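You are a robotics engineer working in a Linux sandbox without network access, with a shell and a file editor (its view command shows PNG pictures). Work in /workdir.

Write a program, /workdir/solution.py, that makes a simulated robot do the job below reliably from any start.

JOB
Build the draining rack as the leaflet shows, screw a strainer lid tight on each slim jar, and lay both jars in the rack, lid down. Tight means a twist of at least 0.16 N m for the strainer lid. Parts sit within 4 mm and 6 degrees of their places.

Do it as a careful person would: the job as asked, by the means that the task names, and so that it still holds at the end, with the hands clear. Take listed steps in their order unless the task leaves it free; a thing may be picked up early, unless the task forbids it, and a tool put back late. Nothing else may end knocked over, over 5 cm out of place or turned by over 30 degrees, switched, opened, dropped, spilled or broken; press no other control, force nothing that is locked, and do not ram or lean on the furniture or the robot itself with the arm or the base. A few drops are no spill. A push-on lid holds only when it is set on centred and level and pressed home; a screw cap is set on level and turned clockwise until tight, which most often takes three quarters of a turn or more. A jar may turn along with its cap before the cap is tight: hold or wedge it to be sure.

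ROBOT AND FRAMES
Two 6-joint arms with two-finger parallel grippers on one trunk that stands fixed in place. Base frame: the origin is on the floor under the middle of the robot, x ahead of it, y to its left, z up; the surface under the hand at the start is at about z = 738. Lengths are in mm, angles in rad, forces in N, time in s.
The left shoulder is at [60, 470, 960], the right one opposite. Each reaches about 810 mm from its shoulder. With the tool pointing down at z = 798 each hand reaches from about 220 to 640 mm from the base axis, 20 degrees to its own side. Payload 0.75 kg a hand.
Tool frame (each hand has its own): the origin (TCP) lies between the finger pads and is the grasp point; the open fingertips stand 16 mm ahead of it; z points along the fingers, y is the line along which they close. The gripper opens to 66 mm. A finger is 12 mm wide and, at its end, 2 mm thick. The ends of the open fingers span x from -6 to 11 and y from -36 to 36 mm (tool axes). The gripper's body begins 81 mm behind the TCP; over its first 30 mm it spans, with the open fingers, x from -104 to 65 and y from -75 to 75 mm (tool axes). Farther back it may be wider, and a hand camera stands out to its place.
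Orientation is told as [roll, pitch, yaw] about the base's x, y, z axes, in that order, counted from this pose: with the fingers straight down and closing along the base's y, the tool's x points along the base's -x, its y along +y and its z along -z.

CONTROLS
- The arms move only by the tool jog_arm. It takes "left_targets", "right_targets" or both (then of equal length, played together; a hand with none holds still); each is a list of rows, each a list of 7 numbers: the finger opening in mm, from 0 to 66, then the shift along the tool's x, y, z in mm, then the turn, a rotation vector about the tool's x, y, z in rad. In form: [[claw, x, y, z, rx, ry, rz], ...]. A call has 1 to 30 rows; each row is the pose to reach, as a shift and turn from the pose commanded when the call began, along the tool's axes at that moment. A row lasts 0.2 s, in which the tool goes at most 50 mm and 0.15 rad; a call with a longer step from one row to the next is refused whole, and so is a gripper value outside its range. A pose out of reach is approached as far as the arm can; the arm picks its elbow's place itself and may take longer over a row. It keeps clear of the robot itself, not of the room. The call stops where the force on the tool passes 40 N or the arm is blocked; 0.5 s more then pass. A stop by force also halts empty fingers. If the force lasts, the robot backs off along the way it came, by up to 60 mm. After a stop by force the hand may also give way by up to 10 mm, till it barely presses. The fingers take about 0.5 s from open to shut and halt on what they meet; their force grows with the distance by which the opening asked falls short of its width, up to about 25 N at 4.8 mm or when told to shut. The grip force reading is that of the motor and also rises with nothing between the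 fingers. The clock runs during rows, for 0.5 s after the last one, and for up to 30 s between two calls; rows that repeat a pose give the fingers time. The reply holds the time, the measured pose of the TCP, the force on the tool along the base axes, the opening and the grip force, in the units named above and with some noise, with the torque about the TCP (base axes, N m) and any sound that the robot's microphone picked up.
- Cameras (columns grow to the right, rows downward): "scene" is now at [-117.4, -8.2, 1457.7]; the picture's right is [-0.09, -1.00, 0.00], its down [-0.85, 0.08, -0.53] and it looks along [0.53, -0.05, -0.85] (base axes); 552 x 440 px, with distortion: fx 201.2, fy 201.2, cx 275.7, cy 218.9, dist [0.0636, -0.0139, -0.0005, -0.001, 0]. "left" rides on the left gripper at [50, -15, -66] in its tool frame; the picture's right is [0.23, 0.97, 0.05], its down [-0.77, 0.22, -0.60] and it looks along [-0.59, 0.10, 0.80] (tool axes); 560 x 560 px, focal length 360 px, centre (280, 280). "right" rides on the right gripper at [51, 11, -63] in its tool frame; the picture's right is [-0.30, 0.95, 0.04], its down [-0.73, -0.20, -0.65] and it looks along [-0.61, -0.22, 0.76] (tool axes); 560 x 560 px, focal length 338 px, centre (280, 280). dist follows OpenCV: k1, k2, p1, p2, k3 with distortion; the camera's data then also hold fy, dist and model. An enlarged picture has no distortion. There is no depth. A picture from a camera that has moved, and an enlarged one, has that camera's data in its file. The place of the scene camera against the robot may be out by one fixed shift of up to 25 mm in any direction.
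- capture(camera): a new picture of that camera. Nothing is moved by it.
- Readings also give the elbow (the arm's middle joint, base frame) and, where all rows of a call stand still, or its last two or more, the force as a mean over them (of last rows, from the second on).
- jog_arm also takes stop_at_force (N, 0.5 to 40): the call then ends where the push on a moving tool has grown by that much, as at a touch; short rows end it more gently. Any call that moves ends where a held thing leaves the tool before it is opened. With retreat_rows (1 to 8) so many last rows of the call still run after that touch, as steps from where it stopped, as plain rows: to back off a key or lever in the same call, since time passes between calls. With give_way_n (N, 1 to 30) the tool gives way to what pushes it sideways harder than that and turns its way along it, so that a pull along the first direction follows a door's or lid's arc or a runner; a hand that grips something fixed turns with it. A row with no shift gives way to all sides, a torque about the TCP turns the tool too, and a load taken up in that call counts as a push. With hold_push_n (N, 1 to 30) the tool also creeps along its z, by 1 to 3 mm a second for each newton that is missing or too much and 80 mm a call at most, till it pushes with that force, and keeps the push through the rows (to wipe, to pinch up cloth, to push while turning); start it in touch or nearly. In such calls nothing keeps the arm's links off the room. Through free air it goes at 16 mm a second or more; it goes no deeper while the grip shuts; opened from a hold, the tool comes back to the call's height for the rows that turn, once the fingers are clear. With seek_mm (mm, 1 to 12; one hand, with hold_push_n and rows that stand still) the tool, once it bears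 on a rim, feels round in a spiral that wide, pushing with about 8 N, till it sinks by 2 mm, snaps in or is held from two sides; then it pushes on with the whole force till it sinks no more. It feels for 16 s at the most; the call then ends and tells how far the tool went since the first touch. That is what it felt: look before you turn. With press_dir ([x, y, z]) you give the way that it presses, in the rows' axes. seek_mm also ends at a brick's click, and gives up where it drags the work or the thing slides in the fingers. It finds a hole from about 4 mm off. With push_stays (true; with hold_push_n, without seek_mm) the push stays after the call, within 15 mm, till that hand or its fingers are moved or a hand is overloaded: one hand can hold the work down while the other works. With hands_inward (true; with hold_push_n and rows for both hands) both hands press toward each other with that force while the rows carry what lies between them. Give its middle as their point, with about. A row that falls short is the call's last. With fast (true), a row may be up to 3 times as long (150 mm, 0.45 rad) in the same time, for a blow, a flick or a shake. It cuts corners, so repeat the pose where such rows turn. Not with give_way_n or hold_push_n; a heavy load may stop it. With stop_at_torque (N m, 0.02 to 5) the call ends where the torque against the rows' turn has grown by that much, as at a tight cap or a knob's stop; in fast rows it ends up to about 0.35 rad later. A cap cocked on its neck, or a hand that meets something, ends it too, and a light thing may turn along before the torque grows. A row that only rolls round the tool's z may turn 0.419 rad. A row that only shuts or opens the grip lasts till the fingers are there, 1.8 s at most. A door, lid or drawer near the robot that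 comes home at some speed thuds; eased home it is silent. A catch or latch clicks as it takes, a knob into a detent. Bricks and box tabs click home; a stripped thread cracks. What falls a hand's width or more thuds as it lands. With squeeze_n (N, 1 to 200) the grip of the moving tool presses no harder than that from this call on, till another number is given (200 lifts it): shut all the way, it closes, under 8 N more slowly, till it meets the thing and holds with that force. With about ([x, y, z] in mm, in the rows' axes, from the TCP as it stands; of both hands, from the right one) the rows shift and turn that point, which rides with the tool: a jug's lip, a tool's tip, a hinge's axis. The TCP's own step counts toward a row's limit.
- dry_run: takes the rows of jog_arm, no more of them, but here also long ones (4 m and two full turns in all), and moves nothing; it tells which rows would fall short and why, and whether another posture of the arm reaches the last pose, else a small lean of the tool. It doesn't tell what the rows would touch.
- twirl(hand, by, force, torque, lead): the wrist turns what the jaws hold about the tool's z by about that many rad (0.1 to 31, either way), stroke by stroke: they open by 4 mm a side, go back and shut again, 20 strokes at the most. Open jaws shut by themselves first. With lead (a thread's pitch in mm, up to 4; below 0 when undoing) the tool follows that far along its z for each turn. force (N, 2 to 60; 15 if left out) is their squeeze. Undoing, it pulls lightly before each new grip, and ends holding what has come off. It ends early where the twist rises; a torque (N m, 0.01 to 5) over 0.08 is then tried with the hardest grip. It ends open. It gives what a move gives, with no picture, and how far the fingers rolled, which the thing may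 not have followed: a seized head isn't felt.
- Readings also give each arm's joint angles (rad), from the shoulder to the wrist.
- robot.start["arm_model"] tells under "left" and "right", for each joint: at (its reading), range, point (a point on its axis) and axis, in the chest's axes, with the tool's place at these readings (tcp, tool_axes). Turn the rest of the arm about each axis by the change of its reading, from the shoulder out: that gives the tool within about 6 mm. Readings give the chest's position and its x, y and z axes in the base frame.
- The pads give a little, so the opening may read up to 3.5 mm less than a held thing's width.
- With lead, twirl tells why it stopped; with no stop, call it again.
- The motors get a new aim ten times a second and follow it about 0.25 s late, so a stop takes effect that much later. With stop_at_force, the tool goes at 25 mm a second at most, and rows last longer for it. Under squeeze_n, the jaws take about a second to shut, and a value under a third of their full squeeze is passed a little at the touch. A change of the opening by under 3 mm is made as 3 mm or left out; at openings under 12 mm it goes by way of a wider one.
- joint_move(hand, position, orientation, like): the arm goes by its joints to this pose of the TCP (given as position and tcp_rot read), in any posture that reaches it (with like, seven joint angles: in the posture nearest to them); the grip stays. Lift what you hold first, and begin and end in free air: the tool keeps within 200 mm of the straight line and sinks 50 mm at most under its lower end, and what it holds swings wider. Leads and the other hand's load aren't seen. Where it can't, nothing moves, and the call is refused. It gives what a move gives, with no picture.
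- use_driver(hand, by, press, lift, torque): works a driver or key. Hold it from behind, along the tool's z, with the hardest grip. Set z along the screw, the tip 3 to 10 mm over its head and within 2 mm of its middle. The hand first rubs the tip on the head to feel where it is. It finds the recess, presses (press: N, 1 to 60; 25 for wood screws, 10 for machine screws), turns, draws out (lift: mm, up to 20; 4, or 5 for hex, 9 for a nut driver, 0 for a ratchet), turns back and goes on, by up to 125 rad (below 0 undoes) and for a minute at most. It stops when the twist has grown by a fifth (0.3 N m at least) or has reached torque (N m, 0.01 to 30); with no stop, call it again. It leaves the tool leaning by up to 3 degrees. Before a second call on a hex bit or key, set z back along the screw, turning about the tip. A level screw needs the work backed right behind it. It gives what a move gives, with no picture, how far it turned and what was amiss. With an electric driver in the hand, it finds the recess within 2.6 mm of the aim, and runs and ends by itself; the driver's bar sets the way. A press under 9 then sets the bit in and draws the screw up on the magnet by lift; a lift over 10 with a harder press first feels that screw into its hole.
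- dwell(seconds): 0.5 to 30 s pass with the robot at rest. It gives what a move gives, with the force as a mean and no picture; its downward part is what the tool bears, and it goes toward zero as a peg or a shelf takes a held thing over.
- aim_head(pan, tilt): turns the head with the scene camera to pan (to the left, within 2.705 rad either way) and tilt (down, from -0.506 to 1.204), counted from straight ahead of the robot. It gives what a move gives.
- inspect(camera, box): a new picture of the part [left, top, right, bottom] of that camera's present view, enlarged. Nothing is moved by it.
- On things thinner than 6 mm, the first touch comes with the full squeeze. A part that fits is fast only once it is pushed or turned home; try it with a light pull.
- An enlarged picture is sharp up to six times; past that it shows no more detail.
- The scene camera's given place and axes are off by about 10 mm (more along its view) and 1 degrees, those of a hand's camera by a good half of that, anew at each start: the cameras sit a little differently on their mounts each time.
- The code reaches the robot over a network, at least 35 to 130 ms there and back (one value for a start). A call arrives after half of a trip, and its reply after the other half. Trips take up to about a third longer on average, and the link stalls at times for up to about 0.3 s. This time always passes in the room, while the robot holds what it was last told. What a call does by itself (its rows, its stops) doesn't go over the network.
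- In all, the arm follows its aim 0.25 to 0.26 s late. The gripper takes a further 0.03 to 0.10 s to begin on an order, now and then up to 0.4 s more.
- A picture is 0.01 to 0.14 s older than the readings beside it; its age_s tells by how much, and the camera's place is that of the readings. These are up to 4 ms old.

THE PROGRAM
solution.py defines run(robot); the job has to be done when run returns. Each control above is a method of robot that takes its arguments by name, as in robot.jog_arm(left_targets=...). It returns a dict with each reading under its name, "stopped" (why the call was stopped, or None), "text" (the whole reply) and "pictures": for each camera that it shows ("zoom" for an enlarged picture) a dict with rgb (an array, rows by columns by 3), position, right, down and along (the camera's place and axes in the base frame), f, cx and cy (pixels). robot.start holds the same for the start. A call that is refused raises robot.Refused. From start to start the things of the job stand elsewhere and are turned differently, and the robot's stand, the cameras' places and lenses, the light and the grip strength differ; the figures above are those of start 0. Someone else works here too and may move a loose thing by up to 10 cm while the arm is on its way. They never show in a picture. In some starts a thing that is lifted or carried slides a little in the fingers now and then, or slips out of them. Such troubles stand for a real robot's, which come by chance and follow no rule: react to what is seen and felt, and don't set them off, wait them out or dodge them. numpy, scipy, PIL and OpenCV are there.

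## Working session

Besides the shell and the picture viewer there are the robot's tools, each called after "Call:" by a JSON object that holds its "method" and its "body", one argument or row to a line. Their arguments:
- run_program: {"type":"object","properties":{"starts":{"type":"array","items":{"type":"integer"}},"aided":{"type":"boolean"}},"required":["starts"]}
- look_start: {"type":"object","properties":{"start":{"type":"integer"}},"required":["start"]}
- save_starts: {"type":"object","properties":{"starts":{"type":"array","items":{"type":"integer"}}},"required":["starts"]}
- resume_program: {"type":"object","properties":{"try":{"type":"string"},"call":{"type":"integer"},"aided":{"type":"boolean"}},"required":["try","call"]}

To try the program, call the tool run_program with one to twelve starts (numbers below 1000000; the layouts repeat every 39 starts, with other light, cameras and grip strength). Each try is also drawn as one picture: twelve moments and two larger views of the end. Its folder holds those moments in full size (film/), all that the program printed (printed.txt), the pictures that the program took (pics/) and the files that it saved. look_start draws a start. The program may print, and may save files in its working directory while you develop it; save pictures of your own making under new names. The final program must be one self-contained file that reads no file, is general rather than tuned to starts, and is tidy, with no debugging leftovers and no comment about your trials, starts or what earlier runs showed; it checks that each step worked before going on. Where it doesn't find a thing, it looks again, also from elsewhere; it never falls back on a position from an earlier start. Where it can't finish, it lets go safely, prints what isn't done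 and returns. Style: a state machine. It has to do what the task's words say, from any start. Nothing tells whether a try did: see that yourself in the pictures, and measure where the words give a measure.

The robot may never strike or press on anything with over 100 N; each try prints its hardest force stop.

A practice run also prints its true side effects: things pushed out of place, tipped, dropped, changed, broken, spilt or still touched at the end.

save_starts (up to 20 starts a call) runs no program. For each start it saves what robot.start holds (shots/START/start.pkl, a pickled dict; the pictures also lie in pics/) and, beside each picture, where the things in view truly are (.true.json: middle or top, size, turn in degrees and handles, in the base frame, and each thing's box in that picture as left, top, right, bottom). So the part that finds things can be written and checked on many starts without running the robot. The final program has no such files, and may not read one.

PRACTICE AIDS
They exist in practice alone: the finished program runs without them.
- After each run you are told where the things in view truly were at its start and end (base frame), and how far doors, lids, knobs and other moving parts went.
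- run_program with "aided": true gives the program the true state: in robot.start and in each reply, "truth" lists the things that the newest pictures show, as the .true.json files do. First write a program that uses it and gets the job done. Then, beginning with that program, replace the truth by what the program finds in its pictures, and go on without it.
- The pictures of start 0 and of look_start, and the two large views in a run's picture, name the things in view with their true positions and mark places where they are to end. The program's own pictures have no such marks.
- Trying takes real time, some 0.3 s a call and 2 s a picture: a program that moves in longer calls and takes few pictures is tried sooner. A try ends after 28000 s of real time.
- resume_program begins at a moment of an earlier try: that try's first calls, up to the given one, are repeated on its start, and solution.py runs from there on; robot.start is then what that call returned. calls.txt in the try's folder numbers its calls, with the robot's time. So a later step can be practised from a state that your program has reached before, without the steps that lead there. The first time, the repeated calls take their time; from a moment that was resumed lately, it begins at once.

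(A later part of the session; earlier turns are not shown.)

```bash
cd /workdir && cat src/70_handling.py src/72_base.py src/74_sides.py
```

```text
# ---------------------------------------------------------------- taking and setting down

ON_TABLE = doubt((1, 1, 0.05), (0.03, 0.03, 0.5))
WORK_MIDDLE = np.array([360.0, -55.0])
ENOUGH_ROOM = {'side': 7, 'rail': 5, 'jar': 10, 'lid': 10, 'closed jar': 10}
Grip = namedtuple('Grip', 'T width opening back merit', defaults=[0.0])  # T is the tool's pose in the thing's frame


def from_above(point, closing, lean=0.0, depth=0.0):
    """A grip with the fingers down, closing along a heading; `point` lies `depth` ahead of the tool's origin."""
    return pose(rot_z(closing - np.pi / 2) @ DOWN @ rot_y(lean), point) @ shift(x=-3, z=-depth)


def backed_off(T, distance):
    """The tool drawn back along its fingers, and lifted a little if they are level."""
    return shift(z=distance * max(0.5 + T[2, 2], 0)) @ T @ shift(z=-distance)


def flat(T):
    """A pose on the table as x, y and yaw."""
    return np.r_[T[:2, 3], heading(T[:3, 0])]


def standing(x, y, yaw=0.0, z=0.0):
    return pose(rot_z(yaw), (x, y, z))


def best_of(options, complaint):
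    """What follows the score in the option with the highest one."""
    if not options:
        raise Trouble(complaint)
    return max(options, key=lambda option: option[0])[1:]


class Workplace(Scene):
    """A scene in which the hands take, carry and let go of things."""

    def confirm(self, thing, *cameras):
        """Makes sure that a thing is where it is thought to be, and sharpens that."""
        if refuted(self.look(thing, *cameras)):
            if not self.held(thing):
                self.lose(thing)
            raise Trouble('the %s is not where it was' % thing.kind)

    def grip_options(self, arm, thing, grips, place=None):
        """Rates those of the grips that the arm can take on a thing, where it is or at another place."""
        place, enough, options = thing.place if place is None else place, ENOUGH_ROOM[thing.kind], []
        but = [thing] + [other for other in self.arms if not other.load]
        for grip in grips(self, arm, place):
            T = place @ grip.T
            ease = min(arm.room(T), arm.room(backed_off(T, grip.back)))
            if ease < 0.07 or apply(T, HAND_CLOUD)[:, 2].min() < self.table.at[2] + 6:
                continue
            points = np.array([arm.points(backed_off(T, way), grip.opening, False) for way in (0, 15)])
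            rooms = np.minimum(self.gaps(points, arm, but), points[..., 2] - self.table.at[2]).min(axis=1).clip(max=enough)
            if rooms.min() > -3:
                options.append((grip.merit + rooms.min() + 0.3 * rooms[1] + 10 * min(ease, 0.25), arm, thing, grip))
        return options

    def close_in(self, arm, thing, grip, helper=None):
        """Brings the open fingers round a thing."""
        self.travel(arm, backed_off(thing.place @ grip.T, grip.back))
        thing.loosen(RESTING[thing.kind] / 3)
        self.confirm(thing, helper, arm)
        arm.claw = grip.opening
        for distance in (grip.back - 15, 0):
            arm.reach(backed_off(thing.place @ grip.T, distance), 10.0, 1.5, 1)
            self.confirm(thing, helper, arm)
        if arm.miss(thing.place @ grip.T) > 1.2:
            arm.reach(thing.place @ grip.T, 4.0, 1.2, 2)

    def take(self, usual, things, grips, rise):
        """Picks up one of the things, first any that lies in the way, with the usual hand unless the other does far better."""
        things = [thing for thing in things if norm(thing.middle[:2] - WORK_MIDDLE) < 210] or things
        options = [(score + 8 * (arm is usual), arm, *rest) for free, thing in product(self.arms, things) if not free.load
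                   for score, arm, *rest in self.grip_options(free, thing, grips)]
        if not options:
            self.lose(things[0])
        arm, thing, grip = best_of(options, 'no hand gets at the %s as it seems to lie' % things[0].kind)
        if not self.other(arm).load:
            self.park(self.other(arm))
        self.close_in(arm, thing, grip)
        arm.take_over(thing, grip)
        arm.withdraw(shift(z=rise) @ arm.place, 6.0)
        thing.loosen(thing.about_parent(SLIDING / 4))
        self.measure((None, arm), thing)

    def measure(self, cameras, load, *targets):
        """Looks at the thing in hand and at the things that are to take it."""
        views = [self.picture(camera, load.corners, 35.0) for camera in cameras]
        for target in targets:
            target.loosen(RESTING[target.kind] / 8)
            self.fit_in_turn(target, views)
        load.loosen(self.slack(load) / 18)
        if all(refuted(self.fit(load, views, size * self.slack(load))) for size in (1, 2)):
            raise Trouble('the %s is not where the hand should have it' % load.kind)

    def standing_room(self, thing, T):
        return self.gaps(apply(T, CLOUDS[thing.kind]), but=[thing]).min()

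    def landing(self, arm, places):
        """The best of the rated places at which the arm can stand its load, turned whichever way suits it."""
        for _, place in sorted(places, key=lambda rated: -rated[0]):
            options = []
            for T in [place @ spin for spin in turned(np.eye(4), 12)]:
                goal = arm.bringing(T)
                if min(arm.room(goal), arm.room(backed_off(goal, 70))) > 0.07:
                    room = min(self.room(arm, backed_off(goal, way), FULL_OPEN, loaded=False) for way in (0, 30, 60))
                    if room > 3:
                        options.append((min(room, 15) - 3 * norm(to_twist(inverse(arm.place) @ goal)[3:]), T))
            if options:
                return max(options, key=lambda option: option[0])[1]
        raise Trouble('there is no place to set the %s down' % arm.load.kind)

    def set_down(self, arm, places, back):
        """Stands the held thing at one of the rated places and lets go of it."""
        thing, T = arm.load, self.landing(arm, places)
        self.travel(arm, arm.bringing(shift(z=8) @ T))
        self.measure((None, arm), thing)
        arm.line(arm.bringing(shift(z=-2) @ T), 3.0, free=False)
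        self.let_go(arm, min(arm.width + 20, FULL_OPEN), back)
        thing.pin(standing(*flat(thing.T), apply(inverse(self.table.place), T[:3, 3])[2]), np.diag([0, 0, 2, 300, 300, 0]))

    def let_go(self, arm, opening, back=0.0, up=0.0, onto=None):
        """Opens the fingers and draws them back, or up, past the sides of what they held."""
        if arm.load:
            arm.load.hand_over(onto or self.table)
            arm.load.loosen(doubt(1, 1))
            arm.load = None
        arm.grip(opening)
        across = arm.place[:3, 1]
        arm.withdraw(shift(*up * unit(EZ - across[2] * across)) @ backed_off(arm.place, back), 10.0)

    def disengage(self, arm, release):
        """Gets a hand clear of whatever it was at; it keeps its load unless told to release it."""
        arm.note(self.robot.dwell(seconds=0.5))
        if arm.load and not arm.gripping:
            arm.load.hand_over(self.table)
            self.lose(arm.load)
            arm.load = None
        if arm.load and not release:
            arm.withdraw(shift(z=AMPLE - max(self.room(arm, arm.place), 0)) @ arm.place, 5.0)
        elif arm.load or self.room(arm, arm.place) < 20:
            self.let_go(arm, min(max(arm.width, arm.claw) + 12, FULL_OPEN), 60)
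        arm.anchor()


# ---------------------------------------------------------------- drawing the base to where both hands reach it

RACK_PLACE = np.array([286.0, -50.0, np.pi / 2])
BASE_EDGE = np.array([complex(x, y) for x in range(-110, 111, 22) for y in range(-85, 86, 17)
                      if abs(x) == 110 or abs(y) == 85] + [complex(x, -97) for x in (-30, 0, 30)])
Hold = namedtuple('Hold', 'point closing width lever')  # `lever` is the torque it bears per unit of the base's drag
BASE_HOLDS = ([Hold(complex(x, y), 0, 26.0, 40.0) for x in (-97, 97) for y in (-52, 0, 52)]
              + [Hold(complex(x, y), np.pi / 2, 3.0, 18.0) for x in (-55, 0, 55) for y in (-83.5, 83.5) if x or y > 0]
              + [Hold(-89.5j, np.pi / 2, 15.0, 25.0)])
FRICTION_RADIUS = 75.0


def base_is_placed(scene):
    """Whether the base is near enough to the rack's place; the more it carries, the farther off it may stay."""
    x, y, yaw = flat(scene.base.place) - RACK_PLACE
    leeway = np.inf if scene.all('closed jar') else 2.5 if scene.riders('side') or scene.carrier.load else 1
    return max(abs(x + 1) / 11, abs(y) / 25, abs(wrap(yaw)) / (6 * DEG)) < leeway


class SlidePlan:
    """From every place of the base, the cheapest way to the rack's place: clear of things, with few and easy grips."""
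    CELL, FIRST, SHAPE = np.array([15, 15, 7.5 * DEG]), np.array([-1, -9, 0]), (24, 24, 48)
    NEW_GRIP = 120.0

    def __init__(self, scene, rack, grips):
        cells = np.indices(self.SHAPE).reshape(3, -1).T
        self.places = RACK_PLACE + (cells + self.FIRST) * self.CELL
        self.grips = [None] + grips
        middles, spins, count = self.places[:, :2] @ [1, 1j], np.exp(1j * self.places[:, 2]), len(cells)
        floor = np.stack(np.meshgrid(np.arange(0, 900, 4), np.arange(-500, 500, 4), scene.table.at[2] + [5, RIM_TOP],
                                     indexing='ij'), axis=-1)
        free = np.where(floor[..., 0] > 230, scene.gaps(floor, but=rack), AMPLE).min(axis=-1)
        edge = (middles[:, None] + spins[:, None] * BASE_EDGE + 2 + 502j) / 4
        crowding = 6 * np.maximum(1 - free[edge.real.astype(int), edge.imag.astype(int)].min(axis=1) / 26, 0) ** 2
        links = []
        for layer, (arm, hold) in list(enumerate(self.grips))[1:]:
            spots = middles + spins * hold.point
            reach = np.abs(spots - complex(*SHOULDERS[arm.hand][:2]))
            usable = (reach < 625) & (spots.real > 255) & (crowding < 9)
            for tall in set(scene.all('jar', 'side')) - set(rack):
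                usable &= np.abs(spots - complex(*tall.at[:2])) > 100
            here = np.flatnonzero(usable)
            strain = 1 + crowding ** 2 + crowding + np.maximum(reach - 580, 0) / 40
            links.append((here, layer * count + here, np.full(len(here), self.NEW_GRIP)))
            for step in np.indices((3, 3, 3)).reshape(3, -1).T[:13] - 1:
                there = np.ravel_multi_index((cells[here] + step).T, self.SHAPE, mode=('clip', 'clip', 'wrap'))
                move, angle = complex(*(step * self.CELL)[:2]), step[2] * self.CELL[2]
                length = np.hypot(abs(move), FRICTION_RADIUS * angle)
                offset = spins[here] * np.exp(0.5j * angle) * hold.point
                lever = (FRICTION_RADIUS ** 2 * angle - (offset.conj() * move).imag) / length
                cost = length * (strain[here] + (lever / hold.lever) ** 2)
                valid = usable[there] & (cells[there] - cells[here] == step)[:, :2].all(axis=1)
                links.append((layer * count + here[valid], layer * count + there[valid], cost[valid]))
        starts, ends, costs = map(np.concatenate, zip(*links))
        graph = csr_matrix((costs, (starts, ends)), shape=(len(self.grips) * count,) * 2)
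        self.onward = dijkstra(graph, directed=False, indices=self.cell(RACK_PLACE), return_predecessors=True)[1]

    def cell(self, place):
        index = np.round((place - RACK_PLACE) / self.CELL).astype(int) - self.FIRST
        return np.ravel_multi_index(index, self.SHAPE, mode=('clip', 'clip', 'wrap'))

    def leg(self, place):
        """The next arm and hold, and the places through which they take the base."""
        node, count, route = self.onward[self.cell(place)], len(self.places), []
        if node < 0:
            raise Trouble('no hand gets at the base')
        arm, hold = self.grips[node // count]
        while node >= count:
            route.append(self.places[node % count])
            node = self.onward[node]
        route = np.array([place] + route[1:])
        route[:, 2] = np.unwrap(route[:, 2])
        route[1:-1] = (route[:-2] + route[1:-1] + route[2:]) / 3
        return arm, hold, route


def next_slide(scene, rack):
    """An arm, its hold on the base, the hand's pose there, and the route as far as it gets with that."""
    base, sides = rack[0], scene.riders('side')
    grips = list(product(scene.arms, [hold for hold in BASE_HOLDS if all(abs(side.T[0, 3] - hold.point.real) > 60 for side in sides)]))
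    while grips:
        arm, hold, route = SlidePlan(scene, rack, grips).leg(flat(base.place))
        options = []
        for lean, roll in product((0, -0.17, 0.17, -0.35, 0.35), (0, np.pi)):
            grip = from_above((hold.point.real, hold.point.imag, 9 + 4 * abs(lean)), hold.closing + roll, lean, 16)
            poses = [base.place @ grip @ shift(z=-55)] + [scene.table.place @ standing(*place) @ grip for place in route]
            options.append((scene.passable(arm, poses, hold.width + 16, rack) - 1, grip))
        count, grip = max(options, key=lambda option: option[0])
        if count >= min(len(route), 4):
            return arm, hold, grip, route[:count]
        grips.remove((arm, hold))
    raise Trouble('no hand gets at the base')


def draw_base(scene):
    base, rack = scene.base, [scene.base] + scene.riders('side', 'rail')
    for part in rack[1:]:
        part.hand_over(base)
    for arm in scene.arms:
        scene.park(arm)
    arm, hold, grip, route = next_slide(scene, rack)
    scene.close_in(arm, base, Grip(grip, hold.width, hold.width + 16, 55))
    arm.shut(base, hold.width)
    for stretch in np.array_split(route[1:], (len(route) + 2) // 3) + [route[-1:]]:
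        held = standing(*flat(inverse(base.place) @ arm.place @ inverse(grip)), 1.0) @ grip
        poses = [arm.place] + [scene.table.place @ standing(*place) @ held for place in stretch]
        if angle_between(held[:3, 1], grip[:3, 1]) > 22 * DEG or scene.passable(arm, poses, None, rack, 0) < len(poses):
            break
        arm.follow([arm.tool.motor_angles(blend(A, B, share)) for A, B in zip(poses, poses[1:]) for share in (0.33, 0.67, 1)],
                   free=False)
        base.put(scene.table, standing(*flat(arm.place @ inverse(held))), doubt((5, 5, 0.7), (0.4, 0.4, 3)))
        if not confirmed(scene.look(base, None, arm)):
            raise Trouble('the base did not follow the hand')
    scene.let_go(arm, hold.width + 20, 50)
    base.put(scene.table, standing(*flat(base.place)), 2 * ON_TABLE)
    scene.confirm(base, None)


# ---------------------------------------------------------------- standing the sides in their slots

SIDE_TOPS = ((25, 80), (32, 95), (0, 67), (38, 102), (-20, 57), (57, 102), (-54, 50))  # points of the top edge, best first
SIDE_OPENING = 13.0
SLOTS = (-SLOT_X, SLOT_X)
SLOT_DEPTH = SLOT_TOP - TRAY_FLOOR
FOOT = np.array([(0, 64.0, 0), (0, -64.0, 0)])


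def foot_offsets(side, base, slot):
    """How far the foot's corners, first the one under the high end, are from their places in a slot."""
    return apply(inverse(base.place) @ side.place, FOOT) - FOOT - (slot, 0, TRAY_FLOOR)


def outward_lean(side, base, slot):
    return np.arcsin(side.place[:3, 2] @ base.place[:3, 0]) * np.sign(slot)


def stands_in_slot(scene, side, slot):
    within, lean = (10.0, 12 * DEG) if scene.covered(side) else (2.8, 5.5 * DEG)
    return np.abs(foot_offsets(side, scene.base, slot)).max() < within and abs(outward_lean(side, scene.base, slot)) < lean


def slotted(scene):
    """For each slot the side that has been left in it, or None."""
    return {slot: next((side for side in scene.resting('side') if stands_in_slot(scene, side, slot)), None) for slot in SLOTS}


def side_pose(slot, height=0.0, inset=0.0, tilt=0.0, across=0.0):
    """A side's pose on the base, leaning a little inward, by the place of the foot corner under its high end."""
    R = rot_y(-np.sign(slot) * DEG) @ rot_x(-tilt * DEG)
    return pose(R, (slot + across, 64 - inset, TRAY_FLOOR + height)) @ shift(y=-64)


def open_slot(scene, arm, T, margin=0.02):
    """The first empty slot in which the arm can stand a side when the tool has the pose T on it, or None."""
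    for slot in [slot for slot, side in slotted(scene).items() if not side]:
        goal = scene.base.place @ side_pose(slot) @ T
        if goal[2, 2] < -0.6 and min(arm.room(goal), arm.room(backed_off(goal, 70))) > margin:
            return slot
    return None


def top_grips(scene, arm, place):
    """Grips over a side's top edge, as deep as may be and best such that the arm gets it into a slot."""
    for (rank, (y, z)), lean, roll in product(enumerate(SIDE_TOPS), (0, -0.2, 0.2, -0.45, 0.45), (0, np.pi)):
        fitting = open_slot(scene, arm, from_above((0, y, z - 24), roll, lean, 16), 0.07) is not None
        for depth in (32, 24, 17, 12):
            T = from_above((0, y, z - depth), roll, lean, 16)
            if z - depth >= 28 and HULLS['side'].gaps(inverse(T), HAND_CLOUD).min() >= 8:
                merit = 8 * fitting + depth / 8 - 0.3 * rank - 0.1 * roll - 3 * abs(lean)
                yield Grip(T, WIDTHS['side'], SIDE_OPENING, 70, merit)


def face_grips(scene, arm, place):
    """Also grips over a side's ends and foot, which leave the top free for the other hand."""
    yield from top_grips(scene, arm, place)
    for (y, z, angle), roll in product(((34, 22, -90), (-34, 18, 90), (-25, 28, 180), (40, 25, -135)), (0, np.pi)):
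        T = pose(rot_x(angle * DEG), (0, y, z)) @ from_above((0, 0, 0), roll, 0, 16)
        yield Grip(T, WIDTHS['side'], SIDE_OPENING, 70, 4.5)


def side_grips(scene, arm, place):
    """A side that lies flat is pinched edgewise, one finger in a notch and the other at its end."""
    yield from face_grips(scene, arm, place)
    for (y, z), face, roll, lean, depth in product(NOTCHES, (-1, 1), (-1, 1), (0, -0.35, 0.35), (13, 8, 2)):
        wall, end = y + NOTCH_RADIUS * np.sign(y), 64 * np.sign(y)
        T = pose(rot_y(face * np.pi / 2), (0, (wall + end) / 2, z + 4.5)) @ from_above((0, 0, 0), roll * np.pi / 2, lean, depth)
        yield Grip(T, abs(end - wall), abs(end - wall) + 8.5, 55, -5 - depth / 1.5 - 4 * abs(lean) - abs(y) / 40)


def take_side(scene):
    scene.take(scene.right, [side for side in scene.all('side') if side not in slotted(scene).values()], side_grips, 35)


def slot_side(scene):
    """Lets one foot corner find the slot, slides it to the slot's end and tips the side down."""
    arm, base = scene.carrier, scene.base
    helper, side, slot = scene.other(arm), arm.load, open_slot(scene, arm, inverse(arm.load.T))

    def move(*place, along=0.0, down=0.0):
        arm.line(arm.bringing(base.place @ side_pose(slot, *place)), 3.0, free=False, push=base.place[:3, :3] @ (0, along, -down))
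        scene.measure((helper, None, arm), side, base)
        return foot_offsets(side, base, slot)

    scene.park(helper)
    scene.travel(arm, arm.bringing(base.place @ side_pose(slot, SLOT_DEPTH + 15, 8, 7)))
    scene.watch(helper, apply(base.place, (slot, 0, 45)), 90 * DEG, 40 * DEG)
    scene.measure((helper, None, arm), side, base)
    corner = move(SLOT_DEPTH + 4, 8, 7)[0]
    for attempt in range(6):
        corner = move(3, 8, 7, -0.5 * attempt * np.sign(corner[0]))[0]
        if corner[2] < SLOT_DEPTH - 3 and abs(corner[0]) < 2.5:
            break
    else:
        raise Trouble('the side does not find its slot')
    for along in (0.5, 1.5, 2.5, 4, 6):
        if move(1.5, 1, 7, along=along)[0, 1] > -2.4 - along / 4 and move(1, 0.5, 3.5, along=along)[1, 2] < SLOT_DEPTH - 1.5:
            break
    else:
        raise Trouble('the side stays on the end of its slot')
    for down in (2, 4, 8):
        if move(0, 0, 0, down=down)[:, 2].max() < 1.8:
            break
    if not stands_in_slot(scene, side, slot):
        raise Trouble('the side does not go down into its slot')
    leave_side(scene, slot)


def leave_side(scene, slot):
    arm, side, base = scene.carrier, scene.carrier.load, scene.base
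    for push in (10, 0):
        arm.line(arm.bringing(base.place @ side_pose(slot)), 3.0, free=False, push=-push * EZ)
    scene.let_go(arm, 24, 70, onto=base)
    side.loosen(doubt(0.5, (0.3, 2, 0.3)))
    scene.measure((scene.other(arm), None, arm), side, base)


def splayed(scene):
    """The slots whose sides lean outward so far that the rails' end caps would land on them."""
    return [slot for slot, side in slotted(scene).items() if outward_lean(side, scene.base, slot) > 1.3 * DEG]


def right_side(scene):
    slot = splayed(scene)[0]
    scene.take(scene.right, [slotted(scene)[slot]], top_grips, 0)
    leave_side(scene, slot)
```

```bash
cd /workdir && cat src/76_rails.py src/78_jars.py
```

```text
# ---------------------------------------------------------------- laying the rails into the notches

RAIL_LEANS = np.array([0, -10, 10, -20, 20, -30, 30]) * DEG


def rail_seat(scene, notch):
    """The pose of a rail that lies in this notch of both sides as they stand."""
    y, z = NOTCHES[notch]
    a, b = [apply(side.place, (0, y, z - 0.3)) for side in sorted(scene.all('side'), key=lambda side: side.at[1])]
    return frame((a + b) / 2, EZ, np.cross(EZ, b - a))


def rail_offsets(scene, rail, notch):
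    """How far the rail's ends are from their places in a notch."""
    ends = np.array([(-SLOT_X, 0, 0), (SLOT_X, 0, 0)])
    found = apply(inverse(rail_seat(scene, notch)) @ rail.place, ends)
    return found[np.argsort(found[:, 0])] - ends


def lies_in_notch(scene, rail, notch):
    return (np.abs(rail_offsets(scene, rail, notch)) < (12 if scene.covered(rail) else (8, 2.5, 2.2))).all()


def notched(scene):
    """For each notch, from the lowest up, the rail that has been left in it, or None."""
    return [next((rail for rail in scene.resting('rail') if lies_in_notch(scene, rail, notch)), None)
            for notch in range(len(NOTCHES))]


def rail_grips(scene, arm, place):
    """Grips from above, best in the rod's middle and as deep as the ground under it allows."""
    along = place[:3, 0]
    level = inverse(place) @ frame(place[:3, 3], EZ - along[2] * along, np.cross(EZ, along))
    for x, lean, roll, depth in product((0, -39, 39), RAIL_LEANS, (-np.pi / 2, np.pi / 2), (1, 6)):
        T = level @ pose(rot_x(lean)) @ from_above((x, 0, 0), roll, 0, depth)
        yield Grip(T, WIDTHS['rail'], 24, 55, 0.2 * (place @ T)[1, 0] - abs(x) / 6 - 3 * abs(lean) - 0.9 * depth)


def take_rail(scene):
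    scene.take(scene.left, [rail for rail in scene.all('rail') if rail not in notched(scene)], rail_grips, 30)


def lay_rail(scene):
    arm, base, options = scene.carrier, scene.base, []
    helper, rail, notch = scene.other(arm), arm.load, notched(scene).index(None)
    scene.park(helper)
    for spin, flip in product(np.arange(0, 360, 8) * DEG, (0, np.pi)):
        lie = pose(rot_z(flip) @ rot_x(spin))
        T = arm.bringing(rail_seat(scene, notch) @ shift(z=25) @ lie)
        if T[2, 2] < -0.8 and arm.room(T) > 0.07:
            options.append((min(scene.room(arm, T), 5) + 20 * min(arm.room(T), 0.25) - 10 * T[2, 2] + 0.2 * T[1, 0], lie))
    lie, = best_of(options, 'the hand does not get at the notches')

    def goal(height, aside=(0, 0)):
        seat = rail_seat(scene, notch)
        centring = np.clip(apply(inverse(seat), base.at)[0], -1.5, 1.5)
        return arm.bringing(seat @ shift(centring + aside[0], aside[1], height) @ lie)

    def measure():
        scene.measure((helper, None, arm), rail, base, *scene.all('side'))
        return rail_offsets(scene, rail, notch)

    scene.travel(arm, goal(35))
    scene.watch(helper, apply(rail_seat(scene, notch), (30 * SIDE_SIGN[arm.hand], 0, 0)), 105 * DEG, 35 * DEG)
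    for height in (22, 14):
        measure()
        arm.reach(goal(height), 4.0, tries=2)
    off = measure()
    for attempt in range(4):
        arm.line(goal(-1.5, -attempt * np.clip(off.mean(axis=0)[:2], -1, 1)), 3.0, free=False)
        off = measure()
        if lies_in_notch(scene, rail, notch):
            break
    else:
        raise Trouble('the rail does not go down into its notches')
    arm.line(goal(-0.5), 3.0, free=False)
    scene.let_go(arm, 22, 50, onto=base)
    measure()


# ---------------------------------------------------------------- screwing the lids on

HOLD_HEIGHT, LID_GRIP_HEIGHT = 77.0, 18.5
STATIONS = [(x, y) for x in range(420, 480, 6) for y in range(-96, -20, 8)]
STROKE, MOST_LID_TILT = 140 * DEG, 5.5 * DEG
RISING, FIRM, TIGHT = 0.115, 0.26, 0.36  # torque readings (N m), which include up to 0.08 of the wrist's friction


def from_beside(bearing, pitch, height):
    """A grip round an upright axis, the hand pointing along a bearing and pitched down, its camera below."""
    return pose(rot_z(bearing) @ rot_y(pitch - np.pi / 2) @ DOWN, (0, 0, height))


STEADYING = from_beside(-90 * DEG, 2.5 * DEG, HOLD_HEIGHT) @ shift(z=-2.5)


def upright(thing):
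    """A frame that stands like a round thing and is not turned."""
    return frame(thing.at, thing.place[:3, 2], EY)


def station_merit(scene, jar, T):
    """By how many mm a jar could stand off this place and still be held by the left hand while the right one turns over it."""
    reach = min(400 * (scene.left.room(T @ STEADYING) - 0.01), 80 * (scene.right.room(T @ from_above((0, 0, 150), np.pi / 2)) + 0.08))
    if reach < 0:
        return -np.inf
    rooms = [scene.room(scene.left, T @ STEADYING @ shift(z=-back), FULL_OPEN, [jar, scene.right]) for back in (0, 12)]
    return min(*rooms, scene.standing_room(jar, T), reach)


def stationed(scene):
    """The open jars that stand where they can be closed."""
    return [jar for jar in scene.all('jar') if not jar.toppled and station_merit(scene, jar, upright(jar)) > 3]


def round_grips(arm, place, kind, merits, height, back, offset=np.eye(4)):
    """Grips all round a thing's axis, at the pitches for which there are merits; a hand best points away from its shoulder."""
    for (pitch, merit), bearing in product(merits.items(), np.arange(0, 360, 12) * DEG):
        T = from_beside(bearing, pitch * DEG, height) @ offset
        pointing = (place @ T)[:3, :3] @ (EZ - EX)
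        aside = abs(wrap(heading(pointing) - heading(place[:3, 3] - SHOULDERS[arm.hand])))
        yield Grip(T, WIDTHS[kind], FULL_OPEN, back, merit - aside)


def jar_grips(scene, arm, place):
    yield from round_grips(arm, place, 'jar', {70: 0, 60: -1.5, 80: -3, 50: -4.5, 35: -6, 20: -8}, HOLD_HEIGHT, 70)
    yield from round_grips(arm, place, 'jar', {40: -10}, HOLD_HEIGHT, 70, pose(rot_z(np.pi)))


def take_jar(scene):
    scene.take(scene.right, scene.all('jar'), jar_grips, 12)


def stand_jar(scene):
    arm, places = scene.carrier, [scene.table.place @ shift(x, y) for x, y in STATIONS]
    scene.set_down(arm, [(station_merit(scene, arm.load, T), T) for T in places], 70)


def hold_jar(scene):
    jar = stationed(scene)[0]
    grip = Grip(inverse(jar.place) @ upright(jar) @ STEADYING, WIDTHS['jar'], FULL_OPEN, 55)
    scene.watch(scene.right, jar.at + 60 * EZ, 75 * DEG, 45 * DEG)
    scene.close_in(scene.left, jar, grip, scene.right)
    scene.left.take_over(jar, grip)
    scene.measure((scene.right, None), jar)


def jar_is_steadied(scene):
    return scene.left.load in scene.all('jar') and angle_between(scene.left.place[:3, 2], STEADYING[:3, 2]) < 12 * DEG


def sits_on(lid, jar):
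    T = inverse(jar.place) @ lid.place
    return norm(T[:2, 3]) < 4 and LID_TIGHT - 4 < T[2, 3] < LID_LOOSE + 2.5 and T[2, 2] > np.cos(5 * DEG)


def lids_on(scene, jars):
    return [lid for lid, jar in product(scene.all('lid'), jars) if jar and sits_on(lid, jar)]


def turning_grips(scene, arm, place):
    return round_grips(arm, place, 'lid', {90: 0}, LID_GRIP_HEIGHT, 50, shift(x=-3))


def lid_grips(scene, arm, place):
    """Besides the grips for turning a lid, those that only fetch it: slanting ones, and ones over its open end."""
    yield from turning_grips(scene, arm, place)
    for end in (np.eye(4), pose(rot_x(np.pi), (0, 0, LID_HEIGHT))):
        for grip in round_grips(arm, place @ end, 'lid', {90: -5, 70: -7, 55: -9}, 4, 50, shift(x=-3, z=-16)):
            yield grip._replace(T=end @ grip.T)


def stray_lids(scene):
    """The lids that lie where the jar is to be held, or where the right hand cannot take them for turning."""
    begun = lids_on(scene, stationed(scene))
    return [lid for lid in scene.all('lid') if lid not in begun and (
        norm(lid.at[:2] - np.mean(STATIONS, axis=0)) < 110 or not scene.grip_options(scene.right, lid, turning_grips))]


def take_lid(scene):
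    begun = lids_on(scene, [scene.left.load])
    scene.take(scene.right, begun or stray_lids(scene) or scene.all('lid'), lid_grips, 0 if begun else 30)


def over_jar(scene, height, roll, aside=(0, 0)):
    """The right tool's pose that has the lid at a height over the held jar's bottom, with this roll of the wrist."""
    arm, over = scene.right, scene.left.load.place @ shift(*aside, height)
    return arm.bringing(over @ pose(rot_z(arm.tool.motor_angles(arm.bringing(over))[5] - roll)))


def lid_tilt(arm):
    """How far the held lid's axis is from that about which the wrist turns."""
    return angle_between(arm.load.T[:3, 2], -EZ)


def set_lid(scene):
    """Lowers the lid gently onto the neck; if it lands on the rim, the next try is toward its raised side."""
    arm, lid, jar, cameras = scene.right, scene.right.load, scene.left.load, (scene.left, None, scene.right)
    scene.travel(arm, over_jar(scene, JAR_HEIGHT + 20, -STROKE))
    scene.measure(cameras, lid)
    aside = np.zeros(2)
    for _ in range(5):
        if lid_tilt(arm) > MOST_LID_TILT:
            return
        for _ in range(2):
            arm.reach(over_jar(scene, JAR_HEIGHT + 5, -STROKE, aside), 4.0, 0.7, 2)
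            scene.measure(cameras, lid)
        for push in (0, 2):
            arm.line(over_jar(scene, LID_LOOSE - 0.5, -STROKE, aside), 2.0, free=False, push=-push * EZ)
            scene.measure(cameras, lid)
            lean = (inverse(jar.place) @ lid.place)[:2, 2]
            if sits_on(lid, jar):
                return
            if norm(lean) > 3 * DEG:
                break
        aside = aside / 2 - 1.6 * unit(lean)
        arm.withdraw(shift(z=14) @ arm.place, 4.0)
    raise Trouble('the lid does not go onto the neck')


def grip_lid_anew(scene, roll):
    """Opens the fingers, gives the wrist this roll and shuts them again, well down on the lid."""
    arm, lid = scene.right, scene.right.load
    height, slid = apply(inverse(scene.left.load.place), lid.at)[2], lid.T[2, 3] - LID_GRIP_HEIGHT
    way = [over_jar(scene, height, between) for between in np.linspace(arm.tool.q[5], roll, 36)]
    arm.line(way[0], 25.0, free=False)
    arm.grip(FULL_OPEN)
    arm.follow([arm.tool.motor_angles(T @ shift(z=z)) for T, z in zip(way, np.linspace(0, slid, len(way)))], free=False)
    lid.T = shift(z=-slid) @ lid.T
    arm.shut(lid, WIDTHS['lid'])
    lid.loosen(lid.about_parent(SLIDING / 5))
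    scene.measure((scene.left, arm), lid)


def screw_lid(scene):
    """Turns the lid clockwise step by step, in short steps once the twist rises, until it is tight."""
    arm, lid, jar = scene.right, scene.right.load, scene.left.load
    twists, turned = [0.0], 0.0
    while twists[-1] < TIGHT and sum(twist > FIRM for twist in twists) < 5:
        if turned > 1300 * DEG:
            raise Trouble('the lid does not get tight')
        if arm.tool.q[5] > STROKE:
            grip_lid_anew(scene, -STROKE)
        step = (5 if twists[-1] > RISING or max(twists) > 0.2 else 20) * DEG
        arm.line(over_jar(scene, LID_TIGHT + 1, arm.tool.q[5] + step), 25.0, free=False, push=-2 * EZ)
        twists.append(arm.reply['right_torque'][2])
        turned += step
    arm.line(over_jar(scene, LID_TIGHT, arm.tool.q[5] - 2 * DEG), 25.0, free=False)
    jar.loosen(jar.about_parent(SLIDING / 5))
    scene.measure((scene.left, None, arm), lid)
    if apply(inverse(jar.place), lid.at)[2] > LID_TIGHT + 3:
        raise Trouble('the lid jams before it is down')
    if lid.T[2, 3] > LID_GRIP_HEIGHT + 4:
        grip_lid_anew(scene, arm.tool.q[5])
    join(scene, jar, lid)


def join(scene, jar, lid):
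    """Makes one thing of a jar and its lid; the right hand keeps the first one, the left hand the second."""
    keeper = scene.left if scene.all('closed jar') else scene.right
    scene.things.remove(lid)
    jar.kind = 'closed jar'
    if keeper is scene.right:
        jar.put(keeper.tool, lid.T @ shift(z=-LID_TIGHT), doubt(1, (0.7, 0.7, 0)))
    keeper.load, scene.other(keeper).load = jar, None
    scene.let_go(scene.other(keeper), FULL_OPEN, 50)


# ---------------------------------------------------------------- laying the jars in the rack

BAYS = (BAY_X, -BAY_X)
JAR_AXIS = np.array([(0, 0, 20.0), (0, 0, 105.0)])


def bay_pose(bay):
    """A closed jar's pose on the base: lying on the upper two rails, its lid against the rings of the lowest."""
    R = rot_x(135 * DEG)
    low, middle = [R.T @ (bay, y, z + TRAY_FLOOR) for y, z in NOTCHES[:2]]
    return pose(R) @ shift(bay, middle[1] + ROD_RADIUS + JAR_RADIUS, low[2] - RING_RADIUS - LID_TIGHT - LID_HEIGHT)


def bay_offsets(jar, base, bay):
    """How far two points of the jar's axis are from their places in a bay."""
    return apply(inverse(base.place @ bay_pose(bay)) @ jar.place, JAR_AXIS) - JAR_AXIS


def lies_in_bay(jar, base, bay):
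    return np.abs(bay_offsets(jar, base, bay)).max() < 4


def bedded(scene):
    """For each bay the jar that has been left in it, or None."""
    return {bay: next((jar for jar in scene.resting('closed jar') if lies_in_bay(jar, scene.base, bay)), None) for bay in BAYS}


def laying_grips(scene, arm, place):
    return round_grips(arm, place, 'jar', {2.5: 0, 10: -1.5, 18: -3}, HOLD_HEIGHT, 55, shift(z=-2.5))


def closed_jar_grips(scene, arm, place):
    yield from laying_grips(scene, arm, place)
    yield from (grip._replace(merit=grip.merit - 16) for grip in jar_grips(scene, arm, place))


def put_jar_aside(scene):
    """Stands a closed jar where the hand can later take it from the side."""
    arm, jar, places = scene.carrier, scene.carrier.load, []
    for x, y in product((310, 340, 370), (-230, -260, -290)):
        T = scene.table.place @ shift(x, y * SIDE_SIGN[arm.hand])
        merit = max([option[0] for option in scene.grip_options(arm, jar, laying_grips, T)], default=-20)
        places.append((merit + scene.standing_room(jar, T) - norm(T[:3, 3] - jar.at) / 50, T))
    scene.set_down(arm, places, 40)


def take_closed_jar(scene):
    scene.take(scene.right, [jar for jar in scene.all('closed jar') if jar not in bedded(scene).values()], closed_jar_grips, 15)


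def bay_options(scene):
    """Rates the ways to lay the held jar into an empty bay."""
    arm, options = scene.carrier, []
    free = [bay for bay, lying in bedded(scene).items() if not lying]
    for (rank, bay), spin in product(enumerate(free), np.arange(0, 360, 3) * DEG):
        lie = bay_pose(bay) @ pose(rot_z(spin))
        T = arm.bringing(scene.base.place @ lie)
        ease = min(arm.room(T), arm.room(shift(z=40) @ T))
        if T[2, 2] < -0.3 and ease > 0:
            room = scene.room(arm, T, but=[scene.other(arm)], loaded=False)
            options.append((min(room, 6) + 100 * min(ease, 0.045) - 5 * rank, bay, lie))
    return options


def lay_jar(scene):
    arm, base = scene.carrier, scene.base
    helper, jar = scene.other(arm), arm.load
    scene.park(helper)
    bay, lie = best_of(bay_options(scene), 'the hand does not get at the bays')

    def move(height, step):
        arm.line(arm.bringing(base.place @ shift(z=height) @ lie), step, free=False)
        scene.measure((helper, None, arm), jar, base)
        return bay_offsets(jar, base, bay)

    scene.travel(arm, arm.bringing(base.place @ shift(z=35) @ lie), 25.0)
    scene.watch(helper, apply(base.place @ lie, JAR_AXIS[1]), 95 * DEG * SIDE_SIGN[helper.hand], 40 * DEG)
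    jar.loosen(jar.about_parent(SLIDING / 4))
    scene.measure((helper, None, arm), jar, base)
    for height in (18, 8, -1):
        move(height, 3.0)
    if not lies_in_bay(jar, base, bay):
        raise Trouble('the jar does not go down into its bay')
    scene.let_go(arm, FULL_OPEN, up=70, onto=base)
    scene.measure((helper, None, arm), jar, base)
```

```bash
cd /workdir && cat src/80_mishaps.py src/90_job.py; cat dev/drop.py
```

```text
# ---------------------------------------------------------------- loads that cannot be used as they are held

OFFER_PLACES = ((400, 0, 250), (330, 0, 290))


def offer(scene, giver, grips):
    """The pose in which to hold a load out so that the other hand gets the best grip on it."""
    now, options = scene.belief.snapshot(), []
    for place, inward, pitch, roll in product(OFFER_PLACES, (90, 120), (10, 45), range(0, 360, 90)):
        T = scene.table.place @ shift(*place) @ from_beside(inward * DEG * SIDE_SIGN[giver.hand], pitch * DEG, 0)
        T = T @ pose(rot_z(roll * DEG))
        if giver.room(T) > 0.1 and scene.room(giver, T) > 20:
            giver.tool.moved_to(giver.tool.motor_angles(T))
            options += [(option[0], T) for option in scene.grip_options(scene.other(giver), giver.load, grips)]
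            scene.belief.restore(now)
    return best_of(options, 'the hands cannot meet')[0]


def pass_on(scene):
    """Gives the load to the other hand, which takes it by its free end."""
    giver, thing = scene.carrier, scene.carrier.load
    taker, grips = scene.other(giver), face_grips if thing.kind == 'side' else turning_grips
    scene.park(taker)
    scene.travel(giver, offer(scene, giver, grips), 25.0)
    scene.measure((None, giver), thing)
    grip = best_of(scene.grip_options(taker, thing, grips), 'the hands cannot meet')[-1]
    scene.close_in(taker, thing, grip, giver)
    taker.take_over(thing, grip)
    giver.load = None
    scene.let_go(giver, min(giver.span + 8.5, FULL_OPEN), 60)
    thing.loosen(thing.about_parent(SLIDING / 4))
    scene.measure((giver, None, taker), thing)


def put_down(scene):
    """Frees a hand on a clear spot of the table, as near to the right arm as a lid has to be."""
    arm, thing, places = scene.carrier, scene.carrier.load, []
    if not scene.other(arm).load:
        scene.park(scene.other(arm))
    for x, y in product((300, 360, 420), range(-440, 480, 40)):
        T = scene.table.place @ shift(x, y, -HULLS[thing.kind].corners[:, 2].min())
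        if -y * SIDE_SIGN[arm.hand] > (0 if arm is scene.left and thing.kind == 'lid' else 170):
            home = SHOULDERS['right'] if thing.kind == 'lid' else thing.at
            places.append((scene.standing_room(thing, T) - norm(T[:3, 3] - home) / 10, T))
    scene.set_down(arm, places, 70)


# ---------------------------------------------------------------- the job as a state machine

WORK = {step.__name__: step for step in (
    draw_base, take_side, slot_side, right_side, take_rail, lay_rail, take_jar, stand_jar, hold_jar, take_lid, set_lid,
    screw_lid, put_jar_aside, take_closed_jar, lay_jar, pass_on, put_down)}
MOST_VISITS, MOST_TROUBLES = 9, 14


def things_to_do(scene):
    """What is left of the job, in the leaflet's order."""
    sides = scene.all('base') and all(slotted(scene).values())
    rails = sides and all(notched(scene))
    done = {'sides': sides, 'rails': rails, 'lids': len(scene.all('closed jar')) == COUNTS['jar'],
            'jars': rails and all(bedded(scene).values())}
    return [part for part in done if not done[part]]


def step_for_load(scene, part):
    """What to do with the thing in hand while this part of the job is due."""
    arm, load = scene.carrier, scene.carrier.load
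    if (part, load.kind) == ('sides', 'side'):
        return 'slot_side' if open_slot(scene, arm, inverse(load.T)) else 'pass_on'
    if (part, load.kind) == ('rails', 'rail'):
        return 'lay_rail'
    if (part, load.kind) == ('lids', 'jar'):
        return 'take_lid' if jar_is_steadied(scene) else 'stand_jar'
    if (part, load.kind) == ('lids', 'lid'):
        if jar_is_steadied(scene) and sits_on(load, scene.left.load):
            return 'screw_lid'
        if lid_tilt(arm) > 90 * DEG and not scene.other(arm).load:
            return 'pass_on'
        if lid_tilt(arm) <= MOST_LID_TILT and arm is scene.right:
            return 'set_lid' if jar_is_steadied(scene) else 'hold_jar' if stationed(scene) else 'put_down'
    if load.kind == 'closed jar':
        return 'lay_jar' if part == 'jars' and bay_options(scene) else 'put_jar_aside'
    return 'put_down'


class Job:
    """Each state is a method here or a function in WORK; a trouble in any of them leads to `recover`."""

    def __init__(self, robot):
        self.robot, self.scene = robot, Workplace(robot)
        self.visits, self.surveyed = Counter(), False

    def survey(self):
        """Finds the things with the head's camera and lets each hand learn its errors by looking at them."""
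        scene = self.scene
        for arm in scene.arms:
            arm.anchor()
            scene.park(arm)
        scene.start_afresh()
        scene.aim_head()
        views = scene.overview()
        for kind in ('lid', 'jar', 'rail', 'base'):
            scene.discover(kind, views)
        for arm, own in ((scene.left, scene.all('rail')), (scene.right, scene.all('lid', 'jar'))):
            scene.find_fingers(arm)
            for things, stands in ((scene.all('base'), ((0, 52), (-0.7, 44), (0.7, 58))), (own, ((1.7, 65), (0, 62), (-1.7, 65)))):
                if things:
                    scene.go_round(arm, middle_of(things), stands)
            scene.park(arm)
        found = list(scene.things)
        scene.take_stock(scene.overview())
        if scene.things != found and self.visits['survey'] < 3:
            raise Trouble('something was moved while the hands took their bearings')
        self.surveyed = True
        return 'search'

    def check(self):
        self.scene.take_stock(self.scene.overview())
        return 'search' if self.scene.wanted else 'decide'

    def search(self):
        """Looks for what is missing: first from afar, then from near by, where it should be and all over the table."""
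        scene = self.scene
        for arm in scene.arms[::-1]:
            scene.park(arm)
        views = scene.overview()
        for kind in BOARD_LOADS:
            scene.discover_board(kind, views)
        hints = [apply(board.place, (92, 0, 0)) for board in scene.all('jar board')] + [apply(scene.table.place, SWEEP[0])]
        for thing in scene.wanted:
            scene.recall(thing.kind, None)
            if thing in scene.missing and not scene.seek(thing.kind, thing.middle if thing.parent else hints[0], views):
                print('A %s is nowhere to be seen.' % thing.kind)
                return 'give_up'
        return 'decide'

    def decide(self):
        """The next step, by what is left to do and by what the hands hold."""
        scene = self.scene
        part = (things_to_do(scene) + [None])[0]
        if part and not base_is_placed(scene):
            part = 'base'
        if scene.carrier.load:
            return step_for_load(scene, part)
        if part == 'rails' and splayed(scene) and self.visits['right_side'] < 4:
            return 'right_side'
        if part == 'lids':
            return 'take_lid' if stray_lids(scene) else 'hold_jar' if stationed(scene) else 'take_jar'
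        return {'base': 'draw_base', 'sides': 'take_side', 'rails': 'take_rail', 'jars': 'take_closed_jar'}.get(part, 'finish')

    def recover(self):
        scene = self.scene
        scene.disengage(scene.right, scene.right.load in lids_on(scene, scene.all('jar')))
        scene.disengage(scene.left, jar_is_steadied(scene))
        return 'check' if self.surveyed else 'survey'

    def finish(self):
        """With the hands clear, makes sure that everything has stayed in place."""
        scene = self.scene
        for arm in scene.arms:
            scene.park(arm)
        for thing in [scene.base] + scene.all('closed jar'):
            scene.look(thing, None)
        if self.check() == 'search' or things_to_do(scene):
            raise Trouble('not everything has stayed in place')
        print('The rack is built, and both jars lie in it with their lids tight.')
        return 'done'

    def give_up(self):
        """Sets down what the hands hold, takes them clear and tells what is not done."""
        scene = self.scene
        self.attempt(self.recover)
        for arm in scene.arms[::-1]:
            if arm.load:
                self.attempt(put_down, scene)
            self.attempt(scene.park, arm)
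        print('Not done: ' + ', '.join(things_to_do(scene) or ['the last check']))
        return 'done'

    def attempt(self, action, *arguments):
        """What the action gives, or 'recover' if it runs into trouble."""
        try:
            return action(*arguments)
        except (Trouble, self.robot.Refused) as trouble:
            print('%s: %s' % (action.__name__, trouble))
            return 'recover'

    def step(self, state):
        self.visits[state] += 1
        if self.visits['recover'] > MOST_TROUBLES or state in WORK and self.visits[state] > MOST_VISITS:
            return self.give_up()
        if state not in WORK:
            return self.attempt(getattr(self, state))
        return self.attempt(WORK[state], self.scene) or ('decide' if any(arm.load for arm in self.scene.arms) else 'check')

    def run(self, state='survey'):
        while state != 'done':
            state = self.step(state)


def run(robot):
    Job(robot).run()
# ======== dev: drops things on purpose to practise the recovery
DROP={'side':1,'rail':1,'jar':1,'lid':1,'closed jar':1};SEED=1
MOST_VISITS,MOST_TROUBLES=12,22
_send=Arm.send
class Drop: rng=None; plan={}
def send(s,commands,**o):
    if Drop.rng is None: Drop.rng=np.random.default_rng([SEED,int(abs(s.robot.start['left_position'][1])*10)])
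    L=s.load
    if L and Dev.state not in('screw_lid','hold_jar','recover','right_side','give_up') and not(s.hand=='left' and L.kind=='jar') and s.claw==0 and len(commands)>3:
        key=(int(L.slots[0]),L.kind)
        if key not in Drop.plan: Drop.plan[key]=int(Drop.rng.integers(4,48)) if Drop.rng.random()<DROP.get(L.kind,0) else 10**6
        left=Drop.plan[key]
        if left<len(commands):
            Drop.plan[key]=10**6
            if left>20: _send(s,commands[:left-12]);commands=commands[left-12:];left=12
            part=(commands+commands[-1:]*3)[:left+2]
            rows=[[0.0 if i<left else min(66.0,s.span+25),*to_twist(inverse(s.command)@T).tolist()] for i,T in enumerate(part+part[-1:]*2)]
            try: s.note(s.robot.jog_arm(**{s.hand+'_targets':rows}))
            except s.robot.Refused: return _send(s,commands,**o)
            s.command=part[-1];_send(s,[s.command]*4);s.lose_command()
            log('DROPPED',L.kind,(L.middle-Dev.job.scene.table.at).round(),s.width)
            return 'dropped on purpose'
        Drop.plan[key]-=len(commands)
    return _send(s,commands,**o)
Arm.send=send
```

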